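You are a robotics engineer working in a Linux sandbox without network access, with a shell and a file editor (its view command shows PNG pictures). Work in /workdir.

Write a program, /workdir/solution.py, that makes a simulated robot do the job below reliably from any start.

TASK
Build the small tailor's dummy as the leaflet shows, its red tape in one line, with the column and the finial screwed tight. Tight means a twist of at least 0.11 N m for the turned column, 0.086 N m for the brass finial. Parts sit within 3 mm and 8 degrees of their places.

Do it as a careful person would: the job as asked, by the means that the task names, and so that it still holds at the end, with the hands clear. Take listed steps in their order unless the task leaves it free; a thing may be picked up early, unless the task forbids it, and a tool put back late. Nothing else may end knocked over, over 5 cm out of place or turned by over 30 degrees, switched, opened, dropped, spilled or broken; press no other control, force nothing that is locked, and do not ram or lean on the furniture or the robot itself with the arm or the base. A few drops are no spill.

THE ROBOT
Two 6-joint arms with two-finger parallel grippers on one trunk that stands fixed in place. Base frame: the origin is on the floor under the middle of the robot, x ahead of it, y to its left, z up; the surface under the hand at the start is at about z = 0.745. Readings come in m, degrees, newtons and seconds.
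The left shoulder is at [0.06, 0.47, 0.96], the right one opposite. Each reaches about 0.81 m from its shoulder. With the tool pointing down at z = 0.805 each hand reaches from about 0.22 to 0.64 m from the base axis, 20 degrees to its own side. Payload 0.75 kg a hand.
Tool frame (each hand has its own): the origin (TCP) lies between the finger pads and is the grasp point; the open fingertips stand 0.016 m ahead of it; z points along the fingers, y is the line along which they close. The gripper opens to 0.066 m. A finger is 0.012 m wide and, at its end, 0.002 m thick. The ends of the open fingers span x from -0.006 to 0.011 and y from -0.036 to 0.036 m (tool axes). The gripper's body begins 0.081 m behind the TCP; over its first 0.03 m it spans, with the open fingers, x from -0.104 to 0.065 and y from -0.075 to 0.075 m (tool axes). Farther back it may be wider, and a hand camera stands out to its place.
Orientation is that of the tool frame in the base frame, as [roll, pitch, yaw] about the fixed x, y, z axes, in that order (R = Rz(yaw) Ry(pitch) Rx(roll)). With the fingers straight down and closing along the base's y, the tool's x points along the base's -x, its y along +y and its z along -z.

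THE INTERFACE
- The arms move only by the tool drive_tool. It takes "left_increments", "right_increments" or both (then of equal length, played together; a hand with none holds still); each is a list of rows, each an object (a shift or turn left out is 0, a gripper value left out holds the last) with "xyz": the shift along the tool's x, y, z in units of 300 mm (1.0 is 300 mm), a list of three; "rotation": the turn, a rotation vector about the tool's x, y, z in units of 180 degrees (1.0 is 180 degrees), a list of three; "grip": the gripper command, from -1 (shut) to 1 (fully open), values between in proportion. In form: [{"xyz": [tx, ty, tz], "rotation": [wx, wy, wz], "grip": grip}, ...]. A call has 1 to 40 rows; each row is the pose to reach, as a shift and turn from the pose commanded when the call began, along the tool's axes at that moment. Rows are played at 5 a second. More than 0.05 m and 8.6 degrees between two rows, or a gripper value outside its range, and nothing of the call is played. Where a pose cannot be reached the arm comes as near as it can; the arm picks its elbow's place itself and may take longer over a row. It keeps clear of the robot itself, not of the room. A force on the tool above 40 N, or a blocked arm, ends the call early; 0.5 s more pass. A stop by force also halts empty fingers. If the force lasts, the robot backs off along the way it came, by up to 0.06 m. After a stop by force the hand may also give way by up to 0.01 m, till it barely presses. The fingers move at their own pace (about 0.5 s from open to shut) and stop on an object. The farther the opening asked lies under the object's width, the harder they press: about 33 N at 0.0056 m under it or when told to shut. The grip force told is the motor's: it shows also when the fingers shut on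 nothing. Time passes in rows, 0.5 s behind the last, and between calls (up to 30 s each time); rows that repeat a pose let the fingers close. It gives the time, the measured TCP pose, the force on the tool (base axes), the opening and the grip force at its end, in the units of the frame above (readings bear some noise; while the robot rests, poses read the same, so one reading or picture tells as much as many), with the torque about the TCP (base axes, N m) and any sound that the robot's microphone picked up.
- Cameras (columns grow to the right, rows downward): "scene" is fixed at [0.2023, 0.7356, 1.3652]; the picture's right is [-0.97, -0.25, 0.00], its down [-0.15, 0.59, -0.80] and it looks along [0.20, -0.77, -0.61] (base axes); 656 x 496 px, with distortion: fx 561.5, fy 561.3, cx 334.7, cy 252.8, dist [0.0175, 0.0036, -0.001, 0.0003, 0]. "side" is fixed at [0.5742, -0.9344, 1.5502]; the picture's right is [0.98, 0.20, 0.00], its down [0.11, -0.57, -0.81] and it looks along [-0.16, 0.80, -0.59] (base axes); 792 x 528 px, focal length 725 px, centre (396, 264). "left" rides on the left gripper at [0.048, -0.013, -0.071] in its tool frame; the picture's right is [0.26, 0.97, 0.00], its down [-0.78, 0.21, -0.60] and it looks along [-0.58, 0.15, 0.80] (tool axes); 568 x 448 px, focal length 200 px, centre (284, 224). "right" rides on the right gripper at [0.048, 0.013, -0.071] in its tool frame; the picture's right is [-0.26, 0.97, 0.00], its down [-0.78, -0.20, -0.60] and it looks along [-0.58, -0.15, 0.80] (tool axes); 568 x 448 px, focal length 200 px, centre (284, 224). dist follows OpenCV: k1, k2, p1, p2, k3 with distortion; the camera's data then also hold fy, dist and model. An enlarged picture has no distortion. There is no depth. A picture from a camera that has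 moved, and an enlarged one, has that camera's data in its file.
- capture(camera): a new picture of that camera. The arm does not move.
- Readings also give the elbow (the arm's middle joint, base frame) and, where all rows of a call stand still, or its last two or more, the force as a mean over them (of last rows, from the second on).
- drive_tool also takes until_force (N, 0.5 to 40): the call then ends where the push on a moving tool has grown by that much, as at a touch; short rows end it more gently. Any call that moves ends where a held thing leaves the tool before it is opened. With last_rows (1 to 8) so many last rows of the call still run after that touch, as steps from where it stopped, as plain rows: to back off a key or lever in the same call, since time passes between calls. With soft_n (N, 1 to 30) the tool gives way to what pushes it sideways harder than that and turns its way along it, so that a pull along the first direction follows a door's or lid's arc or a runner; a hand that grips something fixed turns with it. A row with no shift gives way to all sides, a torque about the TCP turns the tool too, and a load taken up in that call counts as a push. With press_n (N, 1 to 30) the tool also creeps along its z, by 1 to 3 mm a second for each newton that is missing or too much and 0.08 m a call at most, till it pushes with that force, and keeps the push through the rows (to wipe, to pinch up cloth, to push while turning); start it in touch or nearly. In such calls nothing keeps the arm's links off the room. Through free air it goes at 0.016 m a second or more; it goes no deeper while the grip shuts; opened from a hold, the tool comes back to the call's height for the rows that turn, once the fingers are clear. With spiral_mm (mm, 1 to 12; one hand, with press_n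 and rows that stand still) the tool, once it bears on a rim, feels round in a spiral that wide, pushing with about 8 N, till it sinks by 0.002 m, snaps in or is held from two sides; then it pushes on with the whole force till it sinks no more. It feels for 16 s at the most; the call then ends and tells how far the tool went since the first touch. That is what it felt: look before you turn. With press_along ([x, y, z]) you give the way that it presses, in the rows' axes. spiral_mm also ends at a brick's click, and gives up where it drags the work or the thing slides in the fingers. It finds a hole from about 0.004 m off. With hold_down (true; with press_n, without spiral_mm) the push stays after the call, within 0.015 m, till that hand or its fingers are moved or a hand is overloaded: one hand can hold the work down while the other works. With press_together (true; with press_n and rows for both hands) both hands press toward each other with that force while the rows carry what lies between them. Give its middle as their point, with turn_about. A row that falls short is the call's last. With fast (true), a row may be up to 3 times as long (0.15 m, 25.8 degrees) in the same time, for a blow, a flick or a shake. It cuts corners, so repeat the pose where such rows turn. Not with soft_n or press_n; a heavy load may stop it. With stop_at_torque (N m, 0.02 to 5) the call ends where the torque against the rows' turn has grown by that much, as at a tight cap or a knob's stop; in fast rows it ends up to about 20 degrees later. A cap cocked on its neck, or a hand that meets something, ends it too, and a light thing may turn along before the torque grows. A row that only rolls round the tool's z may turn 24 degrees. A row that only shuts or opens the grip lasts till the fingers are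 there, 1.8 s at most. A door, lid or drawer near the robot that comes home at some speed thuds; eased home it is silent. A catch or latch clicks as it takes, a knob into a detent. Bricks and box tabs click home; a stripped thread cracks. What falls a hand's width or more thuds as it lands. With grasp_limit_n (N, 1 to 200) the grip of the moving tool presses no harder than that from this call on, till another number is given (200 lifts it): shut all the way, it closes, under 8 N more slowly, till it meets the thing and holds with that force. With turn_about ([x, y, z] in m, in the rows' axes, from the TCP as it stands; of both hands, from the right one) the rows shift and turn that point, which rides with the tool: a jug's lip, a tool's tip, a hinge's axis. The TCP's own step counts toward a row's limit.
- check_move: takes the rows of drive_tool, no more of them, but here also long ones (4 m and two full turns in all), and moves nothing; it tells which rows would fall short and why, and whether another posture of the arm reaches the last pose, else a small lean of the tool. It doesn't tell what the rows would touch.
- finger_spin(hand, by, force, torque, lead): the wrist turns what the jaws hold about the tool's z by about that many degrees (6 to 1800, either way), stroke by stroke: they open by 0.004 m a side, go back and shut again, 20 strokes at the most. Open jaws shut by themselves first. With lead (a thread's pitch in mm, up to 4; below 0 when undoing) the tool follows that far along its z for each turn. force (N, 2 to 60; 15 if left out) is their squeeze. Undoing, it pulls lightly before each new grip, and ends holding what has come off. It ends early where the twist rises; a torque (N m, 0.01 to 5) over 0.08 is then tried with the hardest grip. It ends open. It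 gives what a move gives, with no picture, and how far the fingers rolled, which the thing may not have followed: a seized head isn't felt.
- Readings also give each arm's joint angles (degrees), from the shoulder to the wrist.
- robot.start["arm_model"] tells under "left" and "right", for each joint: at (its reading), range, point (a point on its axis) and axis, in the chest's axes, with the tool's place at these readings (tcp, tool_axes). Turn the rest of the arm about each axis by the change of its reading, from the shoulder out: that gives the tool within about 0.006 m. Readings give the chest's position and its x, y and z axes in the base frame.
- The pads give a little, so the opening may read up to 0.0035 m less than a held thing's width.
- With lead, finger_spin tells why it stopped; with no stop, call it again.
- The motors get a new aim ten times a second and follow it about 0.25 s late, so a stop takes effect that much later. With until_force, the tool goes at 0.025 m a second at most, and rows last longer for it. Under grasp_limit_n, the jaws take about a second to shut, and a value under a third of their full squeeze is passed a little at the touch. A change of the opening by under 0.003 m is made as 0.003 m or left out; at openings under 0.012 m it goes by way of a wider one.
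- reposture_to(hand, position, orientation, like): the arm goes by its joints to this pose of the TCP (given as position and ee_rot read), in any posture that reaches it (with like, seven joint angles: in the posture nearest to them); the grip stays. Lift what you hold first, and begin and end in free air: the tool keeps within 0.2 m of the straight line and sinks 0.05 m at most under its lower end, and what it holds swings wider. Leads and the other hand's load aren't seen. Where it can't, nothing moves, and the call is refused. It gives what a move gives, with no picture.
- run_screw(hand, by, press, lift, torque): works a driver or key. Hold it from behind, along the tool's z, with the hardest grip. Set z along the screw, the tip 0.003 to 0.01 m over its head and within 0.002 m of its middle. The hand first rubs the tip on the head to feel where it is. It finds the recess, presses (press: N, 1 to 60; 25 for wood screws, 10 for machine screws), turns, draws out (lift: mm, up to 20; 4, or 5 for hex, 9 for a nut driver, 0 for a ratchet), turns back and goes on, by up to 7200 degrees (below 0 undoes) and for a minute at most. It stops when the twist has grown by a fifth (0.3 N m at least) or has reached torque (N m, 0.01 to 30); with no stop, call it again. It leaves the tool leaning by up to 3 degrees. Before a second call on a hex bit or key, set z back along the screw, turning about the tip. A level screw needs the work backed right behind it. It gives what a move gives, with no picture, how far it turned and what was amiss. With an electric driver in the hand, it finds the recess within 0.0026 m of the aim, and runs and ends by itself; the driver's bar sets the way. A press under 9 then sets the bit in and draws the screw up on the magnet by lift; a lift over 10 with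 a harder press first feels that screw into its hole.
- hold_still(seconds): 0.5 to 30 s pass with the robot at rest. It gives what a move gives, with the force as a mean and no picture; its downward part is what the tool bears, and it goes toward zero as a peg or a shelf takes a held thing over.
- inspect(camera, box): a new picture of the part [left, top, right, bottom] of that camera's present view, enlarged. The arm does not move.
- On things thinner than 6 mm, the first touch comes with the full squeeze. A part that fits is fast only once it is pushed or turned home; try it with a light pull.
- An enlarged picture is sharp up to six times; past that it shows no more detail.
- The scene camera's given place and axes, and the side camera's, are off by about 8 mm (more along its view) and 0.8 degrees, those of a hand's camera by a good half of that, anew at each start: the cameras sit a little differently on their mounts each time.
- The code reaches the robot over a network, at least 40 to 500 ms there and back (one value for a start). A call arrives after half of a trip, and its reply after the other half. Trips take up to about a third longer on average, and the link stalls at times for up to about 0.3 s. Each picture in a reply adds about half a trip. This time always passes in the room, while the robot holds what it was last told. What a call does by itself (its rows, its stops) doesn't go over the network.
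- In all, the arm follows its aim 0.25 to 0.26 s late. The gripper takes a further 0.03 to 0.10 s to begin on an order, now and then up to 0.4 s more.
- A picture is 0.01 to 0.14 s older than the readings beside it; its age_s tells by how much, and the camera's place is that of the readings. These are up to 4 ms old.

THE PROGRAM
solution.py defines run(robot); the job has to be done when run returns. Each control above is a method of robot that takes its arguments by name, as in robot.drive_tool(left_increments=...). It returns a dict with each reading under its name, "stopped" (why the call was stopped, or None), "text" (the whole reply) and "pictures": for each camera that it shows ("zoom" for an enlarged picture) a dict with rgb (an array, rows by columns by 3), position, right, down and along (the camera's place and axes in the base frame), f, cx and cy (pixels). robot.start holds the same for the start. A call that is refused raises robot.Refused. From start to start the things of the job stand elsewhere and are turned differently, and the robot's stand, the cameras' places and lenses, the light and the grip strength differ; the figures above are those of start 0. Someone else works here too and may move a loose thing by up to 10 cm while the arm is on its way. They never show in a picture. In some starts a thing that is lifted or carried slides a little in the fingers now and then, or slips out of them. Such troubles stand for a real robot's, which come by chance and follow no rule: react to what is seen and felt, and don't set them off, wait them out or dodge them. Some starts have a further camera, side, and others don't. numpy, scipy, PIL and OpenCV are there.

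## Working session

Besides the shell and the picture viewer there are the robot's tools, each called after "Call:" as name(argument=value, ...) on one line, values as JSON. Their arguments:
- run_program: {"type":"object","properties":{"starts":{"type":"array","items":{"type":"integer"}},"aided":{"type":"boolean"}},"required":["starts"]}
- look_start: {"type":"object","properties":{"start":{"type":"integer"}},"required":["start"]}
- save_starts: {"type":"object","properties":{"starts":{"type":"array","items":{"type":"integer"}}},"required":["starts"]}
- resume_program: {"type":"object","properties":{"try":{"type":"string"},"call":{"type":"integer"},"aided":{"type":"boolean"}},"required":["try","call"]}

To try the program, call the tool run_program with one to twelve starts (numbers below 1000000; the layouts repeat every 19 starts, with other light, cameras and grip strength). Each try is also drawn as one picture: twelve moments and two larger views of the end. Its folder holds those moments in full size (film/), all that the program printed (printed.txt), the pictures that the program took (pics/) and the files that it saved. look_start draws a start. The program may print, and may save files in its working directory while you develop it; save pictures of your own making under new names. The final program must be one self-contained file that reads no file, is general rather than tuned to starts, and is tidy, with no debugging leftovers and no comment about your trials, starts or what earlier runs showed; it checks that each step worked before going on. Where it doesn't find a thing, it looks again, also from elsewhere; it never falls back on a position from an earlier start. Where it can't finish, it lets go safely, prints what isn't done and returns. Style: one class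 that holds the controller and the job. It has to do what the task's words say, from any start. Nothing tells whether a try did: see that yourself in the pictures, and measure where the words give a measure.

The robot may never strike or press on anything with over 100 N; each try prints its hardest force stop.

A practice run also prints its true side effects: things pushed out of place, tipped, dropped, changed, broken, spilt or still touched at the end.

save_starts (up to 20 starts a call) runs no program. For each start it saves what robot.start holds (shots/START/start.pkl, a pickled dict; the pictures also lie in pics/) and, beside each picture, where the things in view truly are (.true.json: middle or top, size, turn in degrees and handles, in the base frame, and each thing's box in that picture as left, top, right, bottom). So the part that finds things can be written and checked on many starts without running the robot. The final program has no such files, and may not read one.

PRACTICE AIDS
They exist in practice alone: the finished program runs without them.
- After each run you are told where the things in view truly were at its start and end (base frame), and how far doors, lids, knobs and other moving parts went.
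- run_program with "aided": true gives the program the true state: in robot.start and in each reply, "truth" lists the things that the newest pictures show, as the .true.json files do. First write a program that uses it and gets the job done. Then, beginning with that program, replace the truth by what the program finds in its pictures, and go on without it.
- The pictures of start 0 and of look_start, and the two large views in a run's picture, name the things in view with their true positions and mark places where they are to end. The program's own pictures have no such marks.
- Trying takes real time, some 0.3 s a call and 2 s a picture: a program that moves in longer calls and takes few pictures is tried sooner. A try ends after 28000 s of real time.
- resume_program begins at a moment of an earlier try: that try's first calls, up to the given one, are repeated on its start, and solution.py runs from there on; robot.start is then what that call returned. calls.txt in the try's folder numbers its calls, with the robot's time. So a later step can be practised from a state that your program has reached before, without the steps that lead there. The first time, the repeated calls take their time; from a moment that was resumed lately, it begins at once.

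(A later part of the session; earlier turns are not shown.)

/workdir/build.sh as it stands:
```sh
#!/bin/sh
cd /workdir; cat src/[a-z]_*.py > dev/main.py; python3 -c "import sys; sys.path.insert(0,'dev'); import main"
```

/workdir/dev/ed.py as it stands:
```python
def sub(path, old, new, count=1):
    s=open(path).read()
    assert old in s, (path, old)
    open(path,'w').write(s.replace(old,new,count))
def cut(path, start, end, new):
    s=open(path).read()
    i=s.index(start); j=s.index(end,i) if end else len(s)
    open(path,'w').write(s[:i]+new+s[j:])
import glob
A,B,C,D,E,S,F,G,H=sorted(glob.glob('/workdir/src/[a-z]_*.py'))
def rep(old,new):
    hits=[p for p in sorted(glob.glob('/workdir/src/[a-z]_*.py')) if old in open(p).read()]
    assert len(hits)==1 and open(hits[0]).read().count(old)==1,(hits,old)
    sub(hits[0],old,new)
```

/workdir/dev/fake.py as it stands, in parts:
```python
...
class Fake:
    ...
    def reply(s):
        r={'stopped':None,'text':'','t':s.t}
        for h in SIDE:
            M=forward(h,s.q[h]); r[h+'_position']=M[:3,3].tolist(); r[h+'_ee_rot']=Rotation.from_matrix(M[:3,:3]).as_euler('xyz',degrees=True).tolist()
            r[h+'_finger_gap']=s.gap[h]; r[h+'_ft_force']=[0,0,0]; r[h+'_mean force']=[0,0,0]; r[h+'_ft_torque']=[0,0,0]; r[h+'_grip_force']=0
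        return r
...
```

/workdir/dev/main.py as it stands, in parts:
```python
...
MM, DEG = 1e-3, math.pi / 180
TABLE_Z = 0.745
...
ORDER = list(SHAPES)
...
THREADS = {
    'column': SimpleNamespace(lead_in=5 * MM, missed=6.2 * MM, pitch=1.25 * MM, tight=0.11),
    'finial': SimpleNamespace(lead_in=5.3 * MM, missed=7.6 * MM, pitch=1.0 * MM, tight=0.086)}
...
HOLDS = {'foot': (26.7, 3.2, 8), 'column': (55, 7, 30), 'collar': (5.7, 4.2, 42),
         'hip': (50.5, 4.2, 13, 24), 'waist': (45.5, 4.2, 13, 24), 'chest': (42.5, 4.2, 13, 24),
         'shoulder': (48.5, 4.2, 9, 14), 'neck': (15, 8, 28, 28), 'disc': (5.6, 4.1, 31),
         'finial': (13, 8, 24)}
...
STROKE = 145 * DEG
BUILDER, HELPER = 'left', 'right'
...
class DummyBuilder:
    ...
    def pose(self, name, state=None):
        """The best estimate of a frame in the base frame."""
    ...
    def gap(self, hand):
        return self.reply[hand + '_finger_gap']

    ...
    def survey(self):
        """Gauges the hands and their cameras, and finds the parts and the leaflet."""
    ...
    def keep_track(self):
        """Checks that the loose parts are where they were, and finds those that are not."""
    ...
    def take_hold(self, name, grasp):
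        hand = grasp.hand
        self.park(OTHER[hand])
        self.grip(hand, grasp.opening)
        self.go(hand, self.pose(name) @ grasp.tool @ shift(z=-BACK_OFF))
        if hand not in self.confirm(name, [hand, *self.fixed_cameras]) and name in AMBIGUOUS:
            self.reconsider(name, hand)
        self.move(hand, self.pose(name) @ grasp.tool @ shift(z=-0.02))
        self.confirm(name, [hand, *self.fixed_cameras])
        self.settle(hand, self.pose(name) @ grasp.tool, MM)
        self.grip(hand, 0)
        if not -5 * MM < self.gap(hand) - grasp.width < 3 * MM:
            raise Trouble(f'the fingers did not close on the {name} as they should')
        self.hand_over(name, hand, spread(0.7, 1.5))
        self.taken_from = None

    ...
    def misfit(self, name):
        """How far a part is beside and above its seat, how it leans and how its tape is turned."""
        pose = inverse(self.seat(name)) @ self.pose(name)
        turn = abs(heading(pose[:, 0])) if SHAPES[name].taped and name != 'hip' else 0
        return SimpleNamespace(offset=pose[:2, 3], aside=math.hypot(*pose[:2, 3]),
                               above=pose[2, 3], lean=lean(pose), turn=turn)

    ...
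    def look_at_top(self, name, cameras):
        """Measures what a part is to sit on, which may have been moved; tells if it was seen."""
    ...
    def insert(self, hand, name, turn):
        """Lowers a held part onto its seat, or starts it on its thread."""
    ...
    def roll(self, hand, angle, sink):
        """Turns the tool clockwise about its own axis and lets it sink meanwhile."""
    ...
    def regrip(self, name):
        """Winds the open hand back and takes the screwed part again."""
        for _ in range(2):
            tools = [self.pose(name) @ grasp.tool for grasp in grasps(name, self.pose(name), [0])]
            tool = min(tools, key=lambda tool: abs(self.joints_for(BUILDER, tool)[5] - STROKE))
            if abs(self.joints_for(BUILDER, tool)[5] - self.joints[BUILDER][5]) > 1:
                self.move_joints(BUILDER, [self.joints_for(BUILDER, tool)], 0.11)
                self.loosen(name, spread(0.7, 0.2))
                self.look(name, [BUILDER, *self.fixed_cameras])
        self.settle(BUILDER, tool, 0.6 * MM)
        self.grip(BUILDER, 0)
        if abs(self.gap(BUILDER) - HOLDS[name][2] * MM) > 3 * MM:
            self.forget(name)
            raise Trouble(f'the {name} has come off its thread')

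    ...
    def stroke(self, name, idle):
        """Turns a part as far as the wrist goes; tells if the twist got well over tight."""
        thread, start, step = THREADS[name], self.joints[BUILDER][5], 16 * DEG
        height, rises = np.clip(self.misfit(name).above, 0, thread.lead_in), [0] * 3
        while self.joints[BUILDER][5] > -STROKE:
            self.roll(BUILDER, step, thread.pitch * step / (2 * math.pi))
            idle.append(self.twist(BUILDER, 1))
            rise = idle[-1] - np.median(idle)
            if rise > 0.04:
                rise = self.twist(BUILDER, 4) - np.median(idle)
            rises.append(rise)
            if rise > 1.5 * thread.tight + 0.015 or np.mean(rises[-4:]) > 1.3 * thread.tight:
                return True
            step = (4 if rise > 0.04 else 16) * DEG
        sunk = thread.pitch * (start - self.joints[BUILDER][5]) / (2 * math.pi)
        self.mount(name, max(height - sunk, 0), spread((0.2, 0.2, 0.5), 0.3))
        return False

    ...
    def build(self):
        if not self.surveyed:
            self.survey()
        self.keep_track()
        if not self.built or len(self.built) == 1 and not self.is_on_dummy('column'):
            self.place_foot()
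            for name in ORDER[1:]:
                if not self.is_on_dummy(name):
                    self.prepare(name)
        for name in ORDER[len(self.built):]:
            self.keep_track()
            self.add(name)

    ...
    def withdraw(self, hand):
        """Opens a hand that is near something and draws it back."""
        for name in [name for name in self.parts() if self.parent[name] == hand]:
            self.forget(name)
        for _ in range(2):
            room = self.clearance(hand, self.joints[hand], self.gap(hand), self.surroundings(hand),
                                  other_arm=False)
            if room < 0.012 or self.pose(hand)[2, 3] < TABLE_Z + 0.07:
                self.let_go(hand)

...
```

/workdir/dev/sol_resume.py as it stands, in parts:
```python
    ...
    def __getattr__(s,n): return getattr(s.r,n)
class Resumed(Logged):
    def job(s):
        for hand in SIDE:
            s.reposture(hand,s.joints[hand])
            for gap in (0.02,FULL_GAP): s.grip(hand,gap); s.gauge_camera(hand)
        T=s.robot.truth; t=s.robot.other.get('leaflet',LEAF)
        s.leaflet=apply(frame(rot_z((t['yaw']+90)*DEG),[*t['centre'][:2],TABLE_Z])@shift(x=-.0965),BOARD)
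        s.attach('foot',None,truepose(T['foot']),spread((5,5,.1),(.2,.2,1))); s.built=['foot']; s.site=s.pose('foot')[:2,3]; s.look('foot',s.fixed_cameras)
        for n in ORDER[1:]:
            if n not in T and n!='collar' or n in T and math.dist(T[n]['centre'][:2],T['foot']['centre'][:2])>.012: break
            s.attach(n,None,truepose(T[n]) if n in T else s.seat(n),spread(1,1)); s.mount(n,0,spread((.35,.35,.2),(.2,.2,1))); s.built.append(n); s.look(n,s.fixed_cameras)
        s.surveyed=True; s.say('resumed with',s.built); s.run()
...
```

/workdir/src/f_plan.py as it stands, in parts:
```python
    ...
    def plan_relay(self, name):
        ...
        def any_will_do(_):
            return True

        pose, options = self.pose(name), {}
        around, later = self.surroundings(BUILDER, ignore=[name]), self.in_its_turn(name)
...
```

View /tmp/s.jpg

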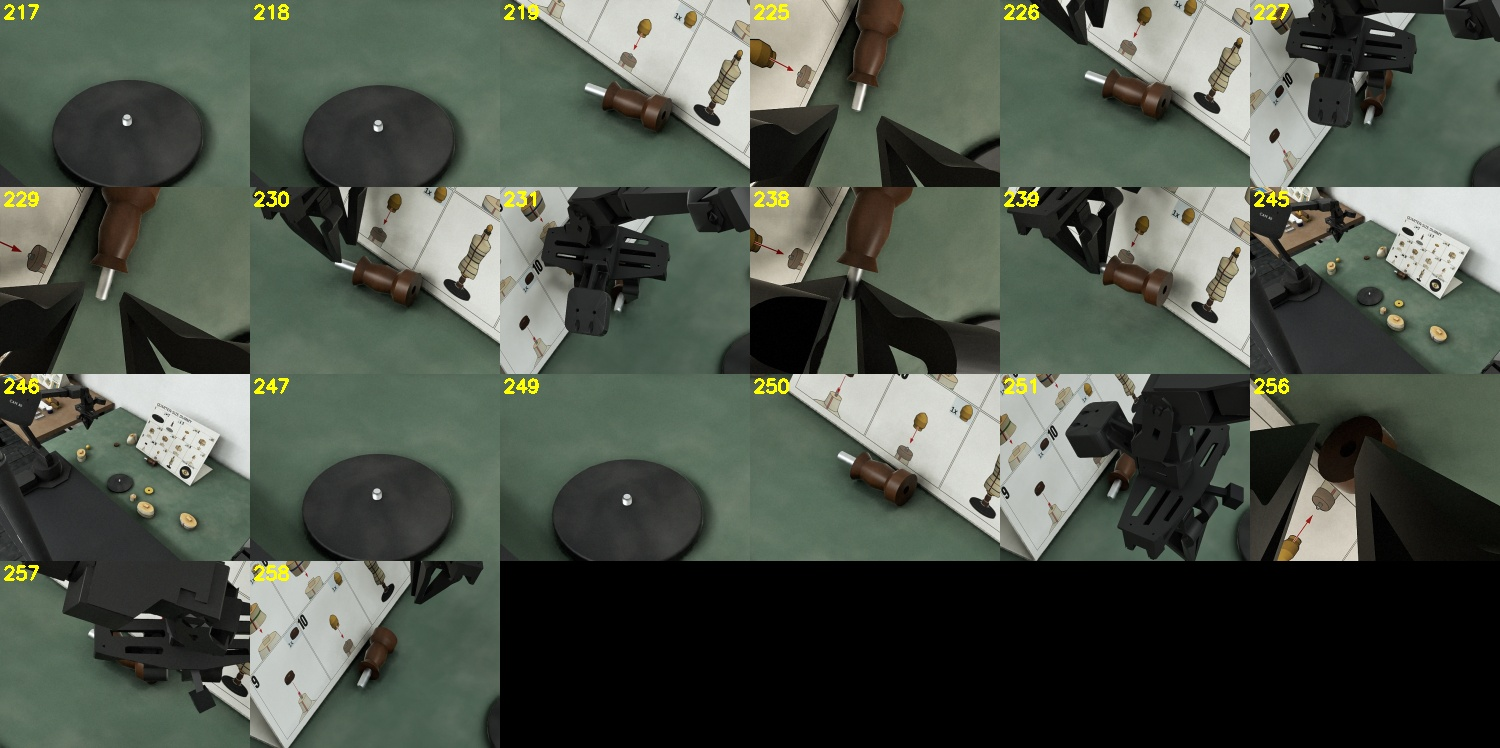

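```bash
cd /workdir && awk '/ADD column/,/added column/' runs/056_start244/log.txt | grep "twist\|regrip" | tail -95 | sed 's/column(.*foot/ foot/' | awk '{ if ($3=="twist") printf "%s:%s@%s ", $4,$5,$7; else print "\n" $0 }' | cut -c1-900; ls runs/056_start244/pics | head -3; ls runs/056_start244/pics | tail -2
```

```text
4:0.088@-89 1:0.020@-106 1:0.102@-121 4:0.077@-121 1:0.080@-137 1:0.036@-154 
[181 t648] regrip  foot [0.32, 0.241, 0.76] yaw -11.0 tilt 0
1:0.039@134 1:0.052@119 1:0.061@102 1:0.042@87 1:0.022@71 1:0.092@55 1:0.011@39 1:0.082@23 1:0.070@7 1:0.061@-10 1:0.100@-26 4:0.071@-26 1:0.089@-42 1:0.051@-57 1:0.059@-74 1:0.091@-89 1:0.031@-106 1:0.072@-121 1:0.072@-137 1:0.050@-153 
[215 t698] regrip  foot [0.32, 0.242, 0.76] yaw -11.0 tilt 0
1:0.038@135 1:0.020@119 1:0.057@103 1:0.080@87 1:0.054@71 1:0.032@55 1:0.031@38 1:0.066@23 1:0.028@7 1:0.039@-9 1:0.028@-25 1:0.011@-41 1:0.070@-57 1:0.070@-73 1:0.070@-89 1:0.054@-105 1:0.062@-121 1:0.054@-137 1:0.051@-153 
[243 t738] regrip  foot [0.319, 0.242, 0.76] yaw -11.0 tilt 0
1:0.079@135 1:0.062@119 1:0.074@103 1:0.075@87 1:0.059@71 1:0.060@55 1:0.079@39 1:0.043@23 1:0.081@7 1:0.050@-9 1:0.028@-25 1:0.081@-41 1:0.071@-57 1:0.040@-73 1:0.090@-89 1:0.199@-105 4:0.204@-105 1:0.228@-109 4:0.173@-109 1:0.180@-113 4:0.181@-113 1:0.063@-117 1:0.230@-132 4:0.157@-133 1:0.178@-137 4:0.137@-137 1:0.140@-141 4:0.137@-141 1:0.210@-145 4:0.142@-146 
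[300 t814] regrip  foot [0.318, 0.243, 0.76] yaw -42.0 tilt 0
1:0.300@135 4:0.223@135 1:0.260@131 4:0.225@130 1:0.151@127 4:0.141@127 1:0.201@122 4:0.176@122 1:0.160@118 4:0.185@118 1:0.260@115 4:0.240@115 1:0.260@111 4:0.207@111 1:0.190@107 4:0.233@107 
1007_zoom.json
1007_zoom.png
1008_zoom.json
998_zoom.json
998_zoom.png
```

```bash
cd /workdir && for d in runs/053_start*; do echo $d $(grep "regrip column" $d/log.txt | sed 's/.*foot \[.*\] yaw \([-0-9.]*\) tilt.*/\1/' | tr '\n' ' ') "|" $(awk '/ADD column/,/added column/' $d/log.txt | grep "twist 4" | tail -5 | awk '{print $5}' | tr '\n' ' '); done
```

```text
runs/053_start224 -4.0 -4.0 -4.0 -4.0 | 0.114 0.134 0.151 0.157 0.233
runs/053_start225 -29.0 -29.0 -29.0 -29.0 | 0.091 0.163 0.238
runs/053_start226 -157.0 -157.0 -157.0 -157.0 | 0.167 0.215 0.181 0.191 0.259
runs/053_start227 -8.0 -8.0 -8.0 -8.0 | 0.167 0.179 0.191 0.189 0.248
runs/053_start228 -161.0 -161.0 -161.0 -161.0 | 0.063 0.188 0.243
runs/053_start229 139.0 139.0 139.0 139.0 | 0.142 0.165 0.207 0.215 0.246
runs/053_start230 -43.0 -43.0 -43.0 -43.0 | 0.118 0.188 0.207 0.225 0.341
runs/053_start231 102.0 102.0 102.0 102.0 | 0.131 0.163 0.172 0.177 0.240
runs/053_start232 -132.0 -132.0 -132.0 -132.0 | 0.142 0.160 0.218 0.201 0.284
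runs/053_start233 154.0 154.0 154.0 154.0 | 0.116 0.127 0.179 0.209 0.247
runs/053_start234 -115.0 -115.0 -115.0 -115.0 | 0.117 0.157 0.208 0.202 0.234
runs/053_start235 -9.0 -9.0 -10.0 -10.0 | 0.088 0.204 0.216 0.285
```

```bash
cd /workdir && python - <<'EOF'
import sys; sys.path.insert(0,'dev')
from ed import *
rep('''        """Turns a part as far as the wrist goes; tells if the twist got well over tight."""
        thread, start, step = THREADS[name], self.joints[BUILDER][5], 16 * DEG
        height, rises = np.clip(self.misfit(name).above, 0, thread.lead_in), [0] * 3
        while self.joints[BUILDER][5] > -STROKE:
            self.roll(BUILDER, step, thread.pitch * step / (2 * math.pi))
''','''        """Turns a part as far as the wrist goes; tells if the twist got well over tight.

        As the column's twist rises, the hand bears down on it to keep the foot from turning.
        """
        thread, start = THREADS[name], self.joints[BUILDER][5]
        height, rises = np.clip(self.misfit(name).above, 0, thread.lead_in), [0] * 3
        pushes = [1.5 * MM] * 4 if name == 'column' else []
        while self.joints[BUILDER][5] > -STROKE:
            biting = rises[-1] > 0.04
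            step = (4 if biting else 16) * DEG
            push = pushes.pop() if biting and pushes else 0
            self.roll(BUILDER, step, thread.pitch * step / (2 * math.pi) + push)
''')
rep('''                return True
            step = (4 if rise > 0.04 else 16) * DEG
''','''                return True
''')
EOF
./build.sh; sed -e 's/^class Resumed(Logged):/class Resumed(Logged):\n    def add(s,n):\n        super().add(n); s.say("foot",s.tr("foot"),s.tr(n)); raise RuntimeError("done")\n    def twist(s,h,r):\n        t=super().twist(h,r); s.note("   force",s.reply[h+"_ft_force"]); return t/' dev/sol_resume.py > solution.py; head -12 solution.py
```

```text
import sys; sys.path.insert(0,'/workdir/dev')
from harness import *
LEAF=dict(centre=[.678,.188],yaw=-92)
class Wrap:
    def __init__(s,r,start): s.r=r; s.start=start
    def __getattr__(s,n): return getattr(s.r,n)
class Resumed(Logged):
    def add(s,n):
        super().add(n); s.say("foot",s.tr("foot"),s.tr(n)); raise RuntimeError("done")
    def twist(s,h,r):
        t=super().twist(h,r); s.note("   force",s.reply[h+"_ft_force"]); return t
    def job(s):
```

Call:
resume_program(try="054_start244", call=271, aided=true)

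```text
start 244: the program ran to its end; ended at 925 s after 378 calls; force stops 7, the hardest at 58 N; side effects: df column is still touched; picture: runs/057_start244/film.png
truly, at the start (base frame, m): dummy foot middle [0.395, 0.34, 0.76], turned -28.0 degrees; brass collar middle [0.375, 0.197, 0.75], turned 13.0 degrees; hip block middle [0.286, 0.02, 0.772], turned 101.0 degrees; waist block middle [0.296, 0.546, 0.77], turned 55.0 degrees; chest block middle [0.376, -0.154, 0.768], turned -95.0 degrees; shoulder block middle [0.619, 0.462, 0.771], turned 13.0 degrees; neck block middle [0.3, 0.119, 0.764], turned -15.0 degrees; neck disc middle [0.519, 0.496, 0.75], turned 88.0 degrees; turned column middle [0.466, 0.19, 0.761], turned 50.0 degrees; brass finial middle [0.372, 0.586, 0.759], turned -141.0 degrees; leaflet middle [0.678, 0.188, 0.878], turned -92.0 degrees
truly, at the end (base frame, m): dummy foot middle [0.253, 0.301, 0.76], turned -171.0 degrees; brass collar middle [0.392, 0.1, 0.75], turned 7.0 degrees; hip block middle [0.286, 0.02, 0.772], turned 101.0 degrees; waist block middle [0.296, 0.546, 0.77], turned 55.0 degrees; chest block middle [0.471, 0.179, 0.768], turned -61.0 degrees; shoulder block middle [0.619, 0.462, 0.771], turned 13.0 degrees; neck block middle [0.3, 0.119, 0.764], turned -15.0 degrees; neck disc middle [0.519, 0.496, 0.75], turned 88.0 degrees; turned column middle [0.253, 0.301, 0.811], turned -155.0 degrees; brass finial middle [0.372, 0.586, 0.759], turned -141.0 degrees; new rubber middle [0.344, -0.74, 0.765], turned -90.0 degrees; wooden rest middle [0.344, -0.74, 0.753], turned -90.0 degrees; clamp bar middle [0.44, -0.74, 0.751], turned -87.0 degrees; leaflet middle [0.679, 0.188,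 0.878], turned -92.0 degrees
ecover Trouble('the fingers did not close on the column as they should') take_hold:1793 < pick:1798 < add:2137
Trouble with 1 parts fitted: the fingers did not close on the column as they should.
[287 t810] recover Trouble('the left arm was stopped: stopped in row 5 (left hand): the force on the tool passed its limit at 58 N (the readings are from after the stop); the commanded pose is now the measured one') move_joints:1217 < move:1233 < take_hold:1788 < pick:1798
Trouble with 1 parts fitted: the left arm was stopped: stopped in row 5 (left hand): the force on the tool passed its limit at 58 N (the readings are from after the stop); the commanded pose is now the measured one.
[302 t831] recover Trouble('the left arm was stopped: stopped in row 8 (left hand): the force on the tool passed its limit at 41 N (the readings are from after the stop); the commanded pose is now the measured one') move_joints:1217 < move:1233 < settle:1248 < take_hold:1790
Trouble with 1 parts fitted: the left arm was stopped: stopped in row 8 (left hand): the force on the tool passed its limit at 41 N (the readings are from after the stop); the commanded pose is now the measured one.
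[328 t865] recover Trouble('the fingers did not close on the column as they should') take_hold:1793 < pick:1798 < add:2137
Trouble with 1 parts fitted: the fingers did not close on the column as they should.
[344 t885] recover Trouble('the left arm was stopped: stopped in row 4 (left hand): the force on the tool passed its limit at 54 N (the readings are from after the stop); the commanded pose is now the measured one') move_joints:1217 < move:1233 < take_hold:1788 < pick:1798
Trouble with 1 parts fitted: the left arm was stopped: stopped in row 4 (left hand): the force on the tool passed its limit at 54 N (the readings are from after the stop); the commanded pose is now the measured one.
[360 t906] recover Trouble('the fingers did not close on the column as they should') take_hold:1793 < pick:1798 < add:2137
Trouble with 1 parts fitted: the fingers did not close on the column as they should.
[373 t925] recover Trouble('the left arm was stopped: stopped in row 6 (left hand): the force on the tool passed its limit at 51 N (the readings are from after the stop); the commanded pose is now the measured one') move_joints:1217 < move:1233 < take_hold:1788 < pick:1798
[373 t925] EXC RuntimeError('enough') build:112 < run:2205 < job:22 < launch:119
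[373 t925] end cpu 166 hip 101 wai 55 che -61 sho 13 nec -15
```

```bash
cd /workdir && grep -v "fit \|twist\|watch\|force \[" runs/057_start244/log.txt | sed -n 10,90p | cut -c1-215
```

```text
[42 t362] found side shoulder(-0.6,-1.2,0.5,-0,0) 
[42 t362] take left -30 column(-1,-1.6,-0.8,87.9,0.4) column [0.571, 0.308, 0.761] yaw -22.0 tilt 93
[59 t502] held gap 25.2 column(-1.2,-1.4,-0.2,85.8,-0.2) column [0.571, 0.307, 0.761] yaw -20.0 tilt 93
[63 t504] check_hold column(-1.3,-1.1,0,85.8,-0.2) -> column(-2.4,-2,0.2,88.2,-0.5) moved (-0.6,0.5,-0.8,-0.5,1.8,-0) gap 25.2
[63 t504] put column [0.48 0.31 0.75]
[67 t514] check_hold column(-3.5,-3.1,0.6,0,-0.7) -> column(0.5,0.6,-1.9,0,-0.6) moved (-0.5,-0.1,0.2,-0.2,0.6,0) gap 25.2
[69 t518] creep left 1 (0.3,-0.2,5.5) -> (0.1,-0.9,-0.1) [-0.4, 0.8, 1.4]
[73 t522] put done column(-0,-0.8,-0,0,0.1) column [0.483, 0.307, 0.785] yaw -149.0 tilt 0
[75 t522] ADD column
[75 t522] take left 0 column(-0,-0.8,-0,0,0.1) column [0.483, 0.307, 0.785] yaw -149.0 tilt 0
[88 t546] held gap 26.3 column(0.5,-0.5,-1,0,-0.9) column [0.483, 0.307, 0.786] yaw -149.0 tilt 1
[92 t547] check_hold column(0.2,-0.9,-0.9,0,-0.9) -> column(0.4,-0.3,-1.1,0,-0.3) moved (-0,-0.1,0.1,-0.7,0.6,-0) gap 26.3
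[107 t565] check_hold column(-2.2,-0.4,-0.5,0,-0.7) -> column(-1.7,0.3,0.2,0,-0.5) moved (-0,-0.2,-0.1,-0.2,0.2,0) gap 26.3
[112 t571] check_hold column(-1.8,0.1,-0.2,0,-0.7) -> column(-1.9,0.3,0.1,0,-0.4) moved (0.1,-0,-0,-0.1,-0.2,-0) gap 26.3
[120 t584] creep left 1 (-1.1,0.2,7.4) -> (-0.4,-0,2.9) [-0.4, 0.7, 7.8]
[124 t584] check_hold column(-1.2,0.8,-0.8,0,0.2) -> column(-1.3,0.9,-0.8,0,0.2) moved (-0.1,-0.2,0.6,-0.1,-0.1,0.1) gap 26.3
[126 t597] creep left 30 (0.1,-0.8,3.9) -> (-0.6,-1.6,2.8) [-1.0, -0.2, 4.4]
[135 t616] forget column(-1.9,0.6,-0.8,0,0.1) regrip
[135 t616] recover Trouble('the column has come off its thread') regrip:2038 < screw:2095 < add:2140
[180 t660] found scene column(13.9,21.2,-27,0,0) 
[180 t660] FALSE FIND scene column(13.9,21.2,-27,0,0)
[181 t660] ADD column
[181 t660] take left 0 column(13.9,21.2,-27,0,0) column [0.264, 0.299, 0.812] yaw -111.0 tilt 0
[193 t687] recover Trouble('the fingers did not close on the column as they should') take_hold:1793 < pick:1798 < add:2137
[199 t694] ADD column
[199 t694] take left 0 column(15.6,20.7,-27,0,0.1) column [0.262, 0.3, 0.812] yaw -65.0 tilt 0
[214 t712] recover Trouble('the fingers did not close on the column as they should') take_hold:1793 < pick:1798 < add:2137
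[220 t720] ADD column
[220 t720] take left 0 column(16.6,21.5,-27,0,0.1) column [0.259, 0.3, 0.812] yaw -48.0 tilt 0
[230 t728] STOPPED stopped in row 6 (left hand): the force on the tool passed its limit at 49 N (the readings are from after the stop); the commanded pose is now the measured one
[230 t732] recover Trouble('the left arm was stopped: stopped in row 6 (left hand): the force on the tool passed its limit at 49 N (the readings are from after the stop); the commanded pose is now the measured one')
[234 t736] ADD column
[234 t736] take left 0 column(14.9,21,-27,0,0.1) column [0.259, 0.3, 0.812] yaw -54.0 tilt 0
[241 t744] STOPPED stopped in row 5 (left hand): the force on the tool passed its limit at 44 N (the readings are from after the stop); the commanded pose is now the measured one
[241 t747] recover Trouble('the left arm was stopped: stopped in row 5 (left hand): the force on the tool passed its limit at 44 N (the readings are from after the stop); the commanded pose is now the measured one')
[245 t751] ADD column
[245 t751] take left 0 column(13.5,22.4,-26.9,0,0.1) column [0.259, 0.3, 0.812] yaw -61.0 tilt 0
[252 t759] STOPPED stopped in row 5 (left hand): the force on the tool passed its limit at 51 N (the readings are from after the stop); the commanded pose is now the measured one
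[252 t762] recover Trouble('the left arm was stopped: stopped in row 5 (left hand): the force on the tool passed its limit at 51 N (the readings are from after the stop); the commanded pose is now the measured one')
[256 t767] ADD column
[256 t767] take left 0 column(14.1,22,-26.9,0,0.1) column [0.259, 0.3, 0.812] yaw -63.0 tilt 0
[270 t786] creep left 1 (0,0,0) -> (-0.6,0.1,0) [-4.5, 2.5, -1.0]
[271 t788] recover Trouble('the fingers did not close on the column as they should') take_hold:1793 < pick:1798 < add:2137
[277 t797] ADD column
[277 t797] take left 0 column(12.1,23.9,-26.9,0,0.2) column [0.261, 0.298, 0.812] yaw -105.0 tilt 0
[287 t805] STOPPED stopped in row 5 (left hand): the force on the tool passed its limit at 58 N (the readings are from after the stop); the commanded pose is now the measured one
[287 t810] recover Trouble('the left arm was stopped: stopped in row 5 (left hand): the force on the tool passed its limit at 58 N (the readings are from after the stop); the commanded pose is now the measured one')
[291 t814] ADD column
[291 t814] take left 0 column(13.8,22.3,-26.9,0,0.2) column [0.261, 0.298, 0.812] yaw -110.0 tilt 0
[302 t828] STOPPED stopped in row 8 (left hand): the force on the tool passed its limit at 41 N (the readings are from after the stop); the commanded pose is now the measured one
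[302 t831] recover Trouble('the left arm was stopped: stopped in row 8 (left hand): the force on the tool passed its limit at 41 N (the readings are from after the stop); the commanded pose is now the measured one')
[308 t841] ADD column
[308 t841] take left 0 column(16.7,23.1,-26.9,0,0.3) column [0.258, 0.297, 0.812] yaw -140.0 tilt 0
[328 t865] recover Trouble('the fingers did not close on the column as they should') take_hold:1793 < pick:1798 < add:2137
[334 t873] ADD column
[334 t873] take left 0 column(19.3,17.4,-26.8,0,0.3) column [0.253, 0.301, 0.812] yaw -97.0 tilt 0
[344 t881] STOPPED stopped in row 4 (left hand): the force on the tool passed its limit at 54 N (the readings are from after the stop); the commanded pose is now the measured one
[344 t885] recover Trouble('the left arm was stopped: stopped in row 4 (left hand): the force on the tool passed its limit at 54 N (the readings are from after the stop); the commanded pose is now the measured one')
[348 t890] ADD column
[348 t890] take left 0 column(13.7,22.3,-26.8,0,0.3) column [0.253, 0.301, 0.812] yaw -100.0 tilt 0
[360 t906] recover Trouble('the fingers did not close on the column as they should') take_hold:1793 < pick:1798 < add:2137
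[366 t914] ADD column
[366 t914] take left 0 column(13.9,22.1,-26.8,0,0.3) column [0.253, 0.301, 0.812] yaw -143.0 tilt 0
[373 t922] STOPPED stopped in row 6 (left hand): the force on the tool passed its limit at 51 N (the readings are from after the stop); the commanded pose is now the measured one
[373 t925] recover Trouble('the left arm was stopped: stopped in row 6 (left hand): the force on the tool passed its limit at 51 N (the readings are from after the stop); the commanded pose is now the measured one')
[373 t925] EXC RuntimeError('enough') build:112 < run:2205 < job:22 < launch:119
[373 t925] end cpu 166 hip 101 wai 55 che -61 sho 13 nec -15
```

View /workdir/runs/057_start244/film.png

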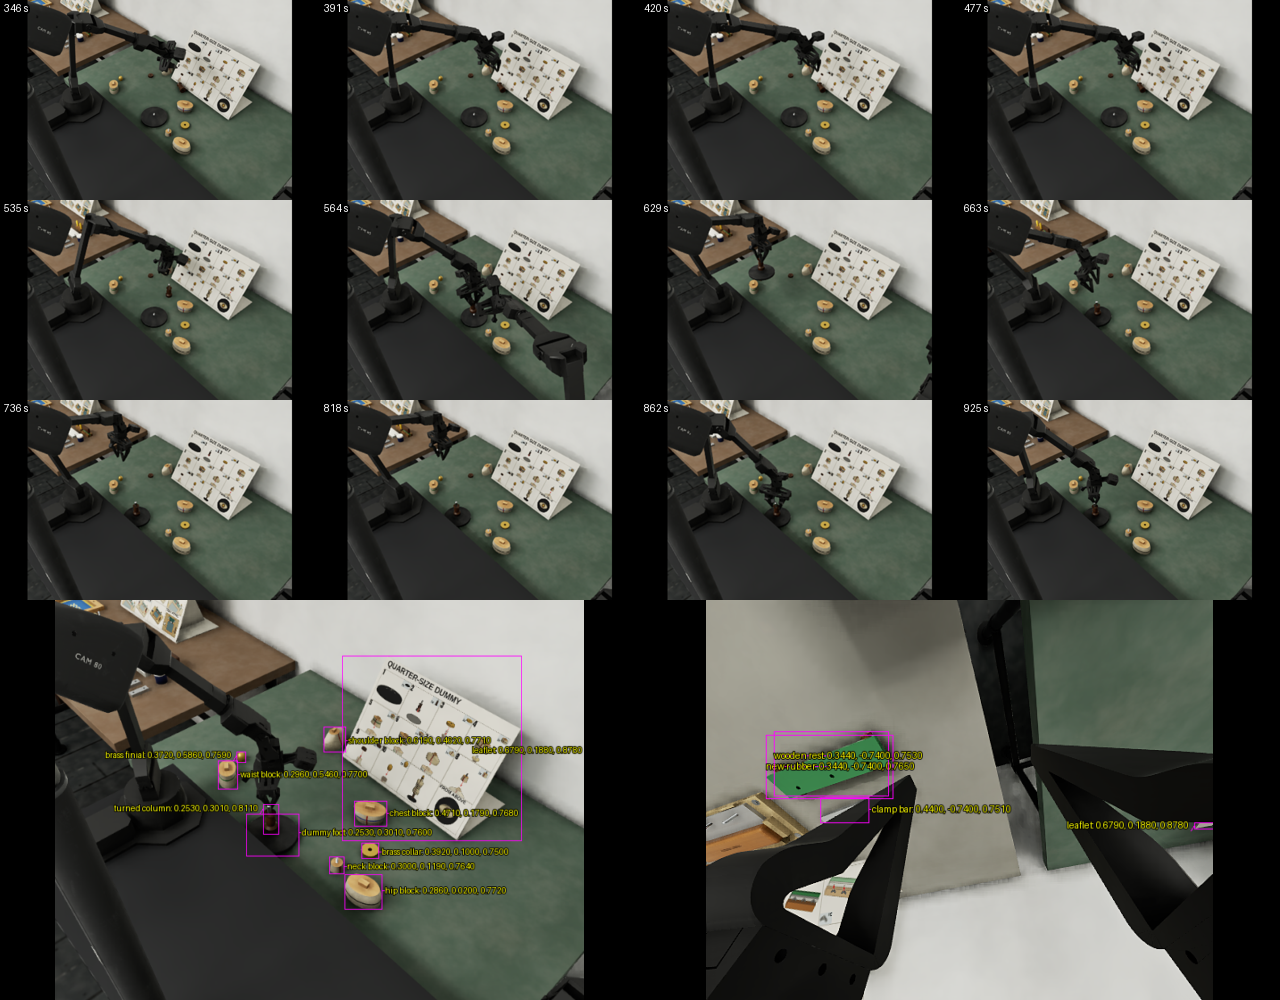

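```bash
cd /workdir && sed -n '/def call(/,/def hider/p' src/c_filter.py | head -90; grep -h "held gap" runs/05[03]*/log.txt | awk '{split($6,a,"("); print a[1], $5}' | sort -k1,1 -k2n | awk '{g[$1]=g[$1]" "$2} END{for(k in g) print k, g[k]}' | cut -c1-230
```

```text
    def call(self, control, **arguments):
        """Uses a control that moves or waits, and takes in its readings."""
        try:
            self.reply = getattr(self.robot, control)(**arguments)
        except self.robot.Refused as refusal:
            raise Trouble(f'{control} was refused: {refusal}') from refusal
        for hand in SIDE:
            self.tool_moved(hand, self.tool_reading(hand))
        return self.reply

    def gap(self, hand):
        return self.reply[hand + '_finger_gap']

    def touches(self, hand):
        """Whether a tool meets more force than the joints' friction accounts for."""
        return np.linalg.norm(self.reply[hand + '_ft_force']) > 12

    # ---- looking

    def view(self, camera, box=None):
        """A new picture, whole or of a box, with its colours evened out."""
        box = (0, 0, *self.size[camera]) if box is None else box
        picture = self.robot.inspect(camera=camera, box=[int(v) for v in box])['pictures']['zoom']
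        eye = camera + ' camera'
        if camera in SIDE:
            self.tool_moved(camera, picture_pose(picture) @ inverse(self.offset[eye]))
        image = cv2.GaussianBlur(picture['rgb'].astype(np.float32), (0, 0), 0.7)
        return SimpleNamespace(camera=camera, eye=eye, image=image * self.gains[camera],
                               lens=picture_lens(picture), odds=None)

    def close_up(self, camera, points, margin):
        """An enlarged picture of points with a margin round them, or None if out of sight."""
        local, size = apply(inverse(self.pose(camera + ' camera')), points), self.size[camera]
        pixels = project(self.lens[camera], local)
        seen = (local[:, 2] > 0.02) & np.all((pixels > 0) & (pixels < size), 1)
        if seen.mean() < 0.4:
            return None
        low, high = pixels[seen].min(0), pixels[seen].max(0)
        scale = self.lens[camera][0] / local[seen, 2].mean()
        room = (high - low) * 1.5 + 2 * margin * scale
        span = size * min(max(*room / size, 1 / 6, scale * MM / 6), 1)
        corner = np.clip((low + high - span) / 2, 0, size - span)
        return self.view(camera, (*corner, *(corner + span)))

    def hider(self, eye, name=None):
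column  8.4 8.5 8.5 8.6 8.6 8.6 8.6 8.6 8.6 8.6 8.7 8.8 25.4 25.7 27.8 28.1 28.1 28.1 28.2 28.2 28.3 28.3 28.3 28.3 28.3 28.3 28.4
waist  11.8 11.9 12.0 12.0 12.0 12.0 12.0 12.0 12.0 12.0 12.1 12.1 12.1 23.8
finial  22.6 22.8 22.8 22.9 23.3 23.5 23.5 23.5 23.6 23.7 23.7 23.8 23.8 23.8 23.8 23.8 23.9 23.9 24.2
chest  11.9 12.0 12.0 12.0 12.0 12.0 12.0 12.1 12.1 12.1 12.1 12.2 12.2 12.2 23.0 23.0 23.1 24.2 48.7 49.7 50.2
foot  7.1 7.2 7.2 7.2 7.2 7.2 7.3 7.4 7.4 7.5
hip  12.0 12.0 12.1 12.1 12.2 12.2 12.2 12.2 12.2 12.2 12.2 12.3 23.0 23.2 23.3
neck  27.0 27.4 27.4 27.5 27.6 27.6 27.6 27.8 27.8 27.9 27.9 28.1 28.1 28.1 28.3 28.3 28.4 28.8 29.0 29.2
disc  28.7 28.8 28.8 28.8 28.8 28.9 29.0 29.0 30.1 30.2 30.5 31.0
shoulder  7.7 7.9 7.9 7.9 8.0 8.0 8.0 8.1 8.2 8.2 13.1 13.2
collar  39.6 39.8 41.3 41.4 41.5 41.5 41.7 41.8 41.8 42.1 42.1 42.4 42.4 42.5 42.5 42.7
```

```bash
cd /workdir && sed -n '/def hider/,$p' src/c_filter.py; sed -n '/^def likeness/,/^def [a-km-z]/p' src/b_vision.py
```

```text
    def hider(self, eye, name=None):
        """A test of which points, in a camera's frame, the robot or other parts hide."""
        camera = self.pose(eye)
        others = {other: inverse(self.pose(other)) @ camera
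                  for other in self.parts() if other != name}
        arms = [self.true_arm(hand, self.joints[hand], self.gap(hand)) for hand in SIDE]

        def hidden(points):
            mask = behind_deck(apply(camera, points), camera[:3, 3])
            for _, centres, radii in arms:
                mask |= behind_balls(apply(camera, points), camera[:3, 3], centres, 0.8 * radii)
            for other, pose in others.items():
                mask |= hidden_by(other, apply(pose, points), pose[:3, 3])
            return mask
        return hidden

    def in_sight(self, camera, name):
        """The share of a part that a camera should see."""
        eye = camera + ' camera'
        points = apply(inverse(self.pose(eye)) @ self.pose(name), self.cloud[name][::3])
        pixels = project(self.lens[camera], points)
        shown = np.all((pixels > 0) & (pixels < self.size[camera]), 1)
        return np.mean(shown & ~self.hider(eye, name)(points))

    def outline_function(self, view, name):
        """Gives for a pose in the camera's frame the edges that should be in sight."""
        if name in SIDE:
            return lambda pose: finger_outline(self.gap(name))
        hidden = self.hider(view.eye, name)
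        alike = {other: inverse(self.pose(other)) @ self.pose(view.eye) for other in self.parts()
                 if other != name and SHAPES[name].taped and SHAPES[other].taped}

        def outline_at(pose):
            eye = inverse(pose)[:3, 3]
            outline = part_outline(name, eye, max(7 * np.linalg.norm(eye) / view.lens[0], MM))
            points = apply(pose, outline[:, :3])
            unseen = hidden(points) | (outline[:, 9] == RED) & (not self.tape_known(name))
            for other, camera in alike.items():
                local = apply(camera, points)
                in_front = hidden_by(other, local, 2 * local - camera[:3, 3])
                unseen |= contains(other, local, -1.5 * MM) | in_front & (outline[:, 10] == UNLIKE)
            return outline[~unseen]
        return outline_at

    def fit(self, view, name, within=None):
        """Fits a part, or a hand's fingers, near where it is expected; None if it isn't there."""
        expected, jacobian = self.relative(view.eye, name)
        centre = np.zeros(3) if name in SIDE else middle(name)
        ray = apply(expected, centre)
        distance, along = np.linalg.norm(ray), unit(ray) @ expected[:3, :3]
        pivot = np.eye(6)
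        pivot[:3, 3:] = np.cross(centre, np.eye(3)).T
        floor = np.diag(spread(0.12 + 0.25 * distance / view.lens[0] / MM, 0.8) ** 2)
        floor[:3, :3] += np.outer(along, along) * (0.015 * distance) ** 2
        floor = pivot @ floor @ pivot.T
        covariance = jacobian @ self.covariance @ jacobian.T
        across = np.eye(3) - np.outer(along, along)
        sideways = math.sqrt(np.linalg.eigvalsh(across @ covariance[:3, :3] @ across)[-1])
        reach = min((within or 3.5 * sideways) * view.lens[0] / ray[2] + 2, 150)
        depths = (0, -0.005, 0.005, -0.01, 0.01, -0.015, 0.015) if name in SIDE else (0,)
        outline_at = self.outline_function(view, name)
        fits = [fit_outline(view, outline_at, shift(z=depth) @ expected, covariance + floor, reach)
                for depth in depths]
        fit = max(filter(None, fits), key=lambda fit: fit.count, default=None)
        if fit is not None:
            miss = between(expected, fit.pose)
            fit.surprise, fit.floor = miss @ np.linalg.solve(covariance + floor, miss), floor
        return fit

    def measure(self, view, name, within=None, count=22, share=SHARE):
        fit = self.fit(view, name, within)
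        if fit is None or fit.count < count or fit.share < share or fit.surprise > 30:
            return False
        self.fuse(view.eye, name, fit, fit.floor)
        if name in self.tape:
            self.read_tape(view, name, fit.pose)
        return True

    def tape_known(self, name):
        """Whether a part's tape was seen or, on an oval part, ruled out for the other side."""
        if name not in self.tape:
            return True
        votes = self.tape[name]
        aside = abs(wrap(np.linspace(0, 2 * math.pi, len(votes), endpoint=False))) > 20 * DEG
        return votes[0] > votes[aside].max(initial=-np.inf if len(votes) == 2 else 0) + 3

    def read_tape(self, view, name, pose):
        """Adds what a picture shows of a part's tape, and turns its frame to agree."""
        known, votes = self.tape_known(name), self.tape[name]
        turns = np.linspace(0, 2 * math.pi, len(votes), endpoint=False)
        votes += tape_votes(view, name, pose, turns, self.hider(view.eye, name))
        nearness = np.exp(-(wrap(turns - turns[:, None]) / 0.15) ** 2)
        best = np.argmax(nearness @ votes)
        if votes[best] < votes[0] + 0.5 or known and nearness[0, best] > 0.01:
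            return
        centre = shift(y=SHAPES[name].rings[1:-1, 3].mean())
        self.redefine(name, centre @ frame(rot_z(turns[best])) @ inverse(centre))
        self.loosen(name, spread((0.5, 1, 0), (0, 0, 4)))
        self.tape[name] = np.roll(votes, -best)

    def look(self, name, cameras, share=SHARE):
        """Measures a part with each of these cameras; gives those that saw it."""
        saw = []
        for camera in [camera for camera in cameras if self.in_sight(camera, name) > 0.15]:
            margin = 3 * self.doubt(camera + ' camera', name)[:3].max() + 3 * MM
            view = self.close_up(camera, apply(self.pose(name), self.cloud[name]), margin)
            if view is not None and self.measure(view, name, share=share):
                saw.append(camera)
        return saw

    def gauge_camera(self, hand):
        """Looks at a hand's fingers as long as it is unclear where its camera sits."""
        if self.doubt(hand + ' camera', hand)[:3].max() > 0.9 * MM:
            size = self.size[hand]
            self.measure(self.view(hand, (*size / 4, *size * 3 / 4)), hand, share=0.75)

def likeness(view, camera, name, pose, shifts):
    """For each shift of a pose, how much the picture looks like the part there, on bare ground."""
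    points, normals, materials = skin(name, extent(name) / 5)
    points = apply(inverse(camera), apply(pose, points) + shifts[:, None])
    pixels = project(view.lens, points)
    front = -np.sum(unit(points) * (normals @ pose[:3, :3].T @ camera[:3, :3]), -1)
    front *= front > 0.25
    inside = np.sum(front * odds_at(view, pixels, materials), 1) / (front.sum(1) + 1e-9)
    ways = circle(16)[:, :2]
    rim = np.take_along_axis(pixels, np.argmax(pixels @ ways.T, 1)[..., None], 1)
    rim += ways * (2 + 0.15 * extent(name) * view.lens[0] / np.maximum(points[:, :1, 2:], 0.02))
    return inside * np.sqrt(ground_odds(view, rim, shifts))


def sightings(view, camera, name, angles, places, hidden):
```

```bash
cd /workdir && python - <<'EOF'
import sys; sys.path.insert(0,'dev')
from ed import *
rep('''    def touches(self, hand):''','''    def holds(self, hand, width):
        """Whether the fingers have shut on a thing of this width, the pads' give allowed for."""
        return -5 * MM < self.gap(hand) - width < 3 * MM

    def touches(self, hand):''')
rep('''        if not -5 * MM < self.gap(hand) - grasp.width < 3 * MM:''','''        if not self.holds(hand, grasp.width):''')
rep('''        if abs(self.gap(BUILDER) - HOLDS[name][2] * MM) > 3 * MM:''','''        if not self.holds(BUILDER, HOLDS[name][2] * MM):''')
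rep('''        """Opens a hand that is near something and draws it back."""''','''        """Opens a hand that grips or is near something, and draws it back."""''')
rep('''            if room < 0.012 or self.pose(hand)[2, 3] < TABLE_Z + 0.07:
''','''            grips = self.gap(hand) > 2 * MM and self.reply[hand + '_grip_force'] > 5
            if grips or room < 0.012 or self.pose(hand)[2, 3] < TABLE_Z + 0.07:
''')
rep('''            self.survey()
        self.keep_track()
''','''            self.survey()
        if self.built:
            self.look_at_top(ORDER[len(self.built)], self.fixed_cameras)
        self.keep_track()
''')
EOF
./build.sh; grep -h -o "grip_force[^ ]* [-0-9.]*\|grip force[^;,]*" runs/057_start244/texts.txt | sort | uniq -c | sort -rn | head -12; awk '$2>640 && $2<662' runs/057_start244/calls.txt | tr '\n' ';'; grep -n "keep_track\|self.built\b" src/*.py | wc -l
```

```text
    130 grip_force: 0.0
    127 grip_force: 0.1
     19 grip_force: 0.2
      7 grip_force: 28.9
      6 grip_force: 29.4
      6 grip_force: 29.2
      4 grip_force: 28.8
      4 grip_force: 28.7
      4 grip_force: 0.3
      3 grip_force: 29.1
      2 grip_force: 29.3
      2 grip_force: 28.5
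428 640.3 s inspect;429 640.9 s inspect;430 643.3 s inspect;431 643.8 s inspect;432 644.3 s inspect;433 644.8 s inspect;434 645.7 s inspect;435 646.3 s inspect;436 646.8 s inspect;437 648.5 s inspect;438 649.1 s inspect;439 649.6 s inspect;440 650.4 s inspect;441 651.4 s inspect;442 652.0 s inspect;443 652.6 s inspect;444 653.1 s inspect;445 655.2 s reposture_to;446 658.4 s drive_tool;447 660.0 s drive_tool;448 660.2 s inspect;28
```

```bash
cd /workdir && sed -e 's/^class Resumed(Logged):/class Resumed(Logged):\n    def add(s,n):\n        super().add(n); s.say("foot",s.tr("foot"),s.tr(n)); raise RuntimeError("done")\n    patience=4/' -e "s/T=s.robot.truth; /T=dict(s.robot.truth); T['foot']=dict(T['foot'],centre=[.32,.241,.76]); /" -e "s/spread((5,5,.1),(.2,.2,1))/spread((1,1,.1),(.2,.2,1))/" dev/sol_resume.py > solution.py; grep -n "T=dict" solution.py | cut -c1-120
```

```text
15:        T=dict(s.robot.truth); T['foot']=dict(T['foot'],centre=[.32,.241,.76]); t=s.robot.other.get('leaflet',LEAF)
```

Call:
resume_program(try="057_start244", call=447, aided=true)

```text
start 244: the program ran to its end; ended at 1047 s after 240 calls; force stops 0; side effects: none; picture: runs/058_start244/film.png
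truly, at the start (base frame, m): dummy foot middle [0.395, 0.34, 0.76], turned -28.0 degrees; brass collar middle [0.375, 0.197, 0.75], turned 13.0 degrees; hip block middle [0.286, 0.02, 0.772], turned 101.0 degrees; waist block middle [0.296, 0.546, 0.77], turned 55.0 degrees; chest block middle [0.376, -0.154, 0.768], turned -95.0 degrees; shoulder block middle [0.619, 0.462, 0.771], turned 13.0 degrees; neck block middle [0.3, 0.119, 0.764], turned -15.0 degrees; neck disc middle [0.519, 0.496, 0.75], turned 88.0 degrees; turned column middle [0.466, 0.19, 0.761], turned 50.0 degrees; brass finial middle [0.372, 0.586, 0.759], turned -141.0 degrees; leaflet middle [0.678, 0.188, 0.878], turned -92.0 degrees
truly, at the end (base frame, m): dummy foot middle [0.263, 0.296, 0.76], turned -175.0 degrees; brass collar middle [0.392, 0.1, 0.75], turned 7.0 degrees; hip block middle [0.286, 0.02, 0.772], turned 101.0 degrees; waist block middle [0.296, 0.546, 0.77], turned 55.0 degrees; chest block middle [0.471, 0.179, 0.768], turned -61.0 degrees; shoulder block middle [0.619, 0.462, 0.771], turned 13.0 degrees; neck block middle [0.3, 0.119, 0.764], turned -15.0 degrees; neck disc middle [0.519, 0.496, 0.75], turned 88.0 degrees; turned column middle [0.263, 0.296, 0.808], turned 158.0 degrees; brass finial middle [0.372, 0.586, 0.759], turned -141.0 degrees; new rubber middle [0.344, -0.74, 0.765], turned -90.0 degrees; wooden rest middle [0.344, -0.74, 0.753], turned -90.0 degrees; clamp bar middle [0.44, -0.74, 0.751], turned -87.0 degrees; leaflet middle [0.679, 0.188, 0.878], turned -92.0 degrees
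[12 t673] resumed with ['foot']
[235 t1044] foot foot [0.263, 0.296, 0.76] yaw -175.0 tilt 0 column [0.263, 0.296, 0.808] yaw 158.0 tilt 0
[235 t1044] EXC RuntimeError('done') add:9 < build:2168 < build:109 < run:2212 < job:21 < launch:119
[235 t1044] end cpu 118 hip 101 wai 55 che -61 sho 13 nec -15
```

```bash
cd /workdir && grep -v "fit \|twist\|watch\|force \[" runs/058_start244/log.txt | cut -c1-170 | head -30; awk '/ADD column/,/added column/' runs/058_start244/log.txt | grep "twist\|regrip" | tail -42 | sed 's/column(.*foot/ foot/' | awk '{ if ($3=="twist") printf "%s:%s@%s ", $4,$5,$7; else print "\n" $0 }' | cut -c1-900
```

```text
[12 t673] resumed with ['foot']
[23 t673] found scene hip(3.1,-11.1,0.5,-0.3,0) 
[31 t673] found scene waist(3.8,-9.5,-0,0,0) 
[33 t673] found scene column(1.8,-8.3,-0,0,0.5) 
[35 t673] found scene chest(-0.7,-8.3,0.5,-0,0) 
[37 t673] found scene neck(0.1,-6.5,-0,6.1,0) 
[38 t673] found scene collar(-0.2,-6.8,-0,0,0) 
[45 t673] found scene disc(1.3,-9.1,-0.3,0,0) 
[48 t673] found side shoulder(1.2,-9.6,0.5,-0.1,0) 
[50 t673] found side finial(2.1,-9,0.5,0,0) 
[51 t673] ADD column
[51 t673] take left 0 column(1.3,-7.4,-0.6,0,0.4) column [0.264, 0.299, 0.812] yaw -111.0 tilt 0
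[66 t815] held gap 27.8 column(1.3,-6.5,-0.6,0,0.2) column [0.264, 0.298, 0.812] yaw -112.0 tilt 0
[74 t829] regrip column(1,-7.1,-0.5,0,0.1) column [0.264, 0.298, 0.812] yaw -112.0 tilt 0 foot [0.264, 0.298, 0.76] yaw -174.0 tilt 0
[107 t875] regrip column(1,-7.2,-0.4,0,0.2) column [0.264, 0.298, 0.811] yaw -40.0 tilt 0 foot [0.264, 0.298, 0.76] yaw -174.0 tilt 0
[135 t915] regrip column(0.9,-7.2,-0.5,0,0.2) column [0.264, 0.298, 0.81] yaw 35.0 tilt 0 foot [0.264, 0.298, 0.76] yaw -174.0 tilt 0
[169 t963] regrip column(1.1,-6.6,-0.4,0,0.2) column [0.264, 0.296, 0.809] yaw 112.0 tilt 0 foot [0.264, 0.296, 0.76] yaw -174.0 tilt 0
[206 t1015] regrip column(1.9,-5.3,-0.4,0,0.2) column [0.263, 0.296, 0.808] yaw -176.0 tilt 0 foot [0.263, 0.296, 0.76] yaw -175.0 tilt 0
[235 t1044] added column(1.3,-5.9,-0.8,0,0.2) column [0.263, 0.296, 0.808] yaw 158.0 tilt 0
[235 t1044] foot foot [0.263, 0.296, 0.76] yaw -175.0 tilt 0 column [0.263, 0.296, 0.808] yaw 158.0 tilt 0
[235 t1044] EXC RuntimeError('done') add:9 < build:2168 < build:109 < run:2212 < job:21 < launch:119
[235 t1044] end cpu 118 hip 101 wai 55 che -61 sho 13 nec -15
1:0.022@-37 1:0.010@-53 1:0.089@-69 1:0.049@-85 1:0.029@-101 1:0.049@-117 1:0.019@-133 1:0.059@-149 
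[169 t963] regrip  foot [0.264, 0.296, 0.76] yaw -174.0 tilt 0
1:0.031@124 1:0.070@108 1:0.040@92 1:0.070@76 1:0.100@60 4:0.068@60 1:0.102@44 4:0.078@44 1:0.062@29 1:0.084@12 1:0.059@-3 1:0.072@-20 1:0.114@-37 4:0.034@-37 1:0.072@-52 1:0.021@-68 1:0.019@-84 1:0.009@-100 1:0.030@-116 1:0.020@-132 1:0.050@-149 
[206 t1015] regrip  foot [0.263, 0.296, 0.76] yaw -175.0 tilt 0
1:0.170@123 4:0.175@123 1:0.190@119 4:0.168@119 1:0.220@115 4:0.203@115 1:0.191@111 4:0.175@111 1:-0.030@107 1:0.350@92 4:0.325@92 
```

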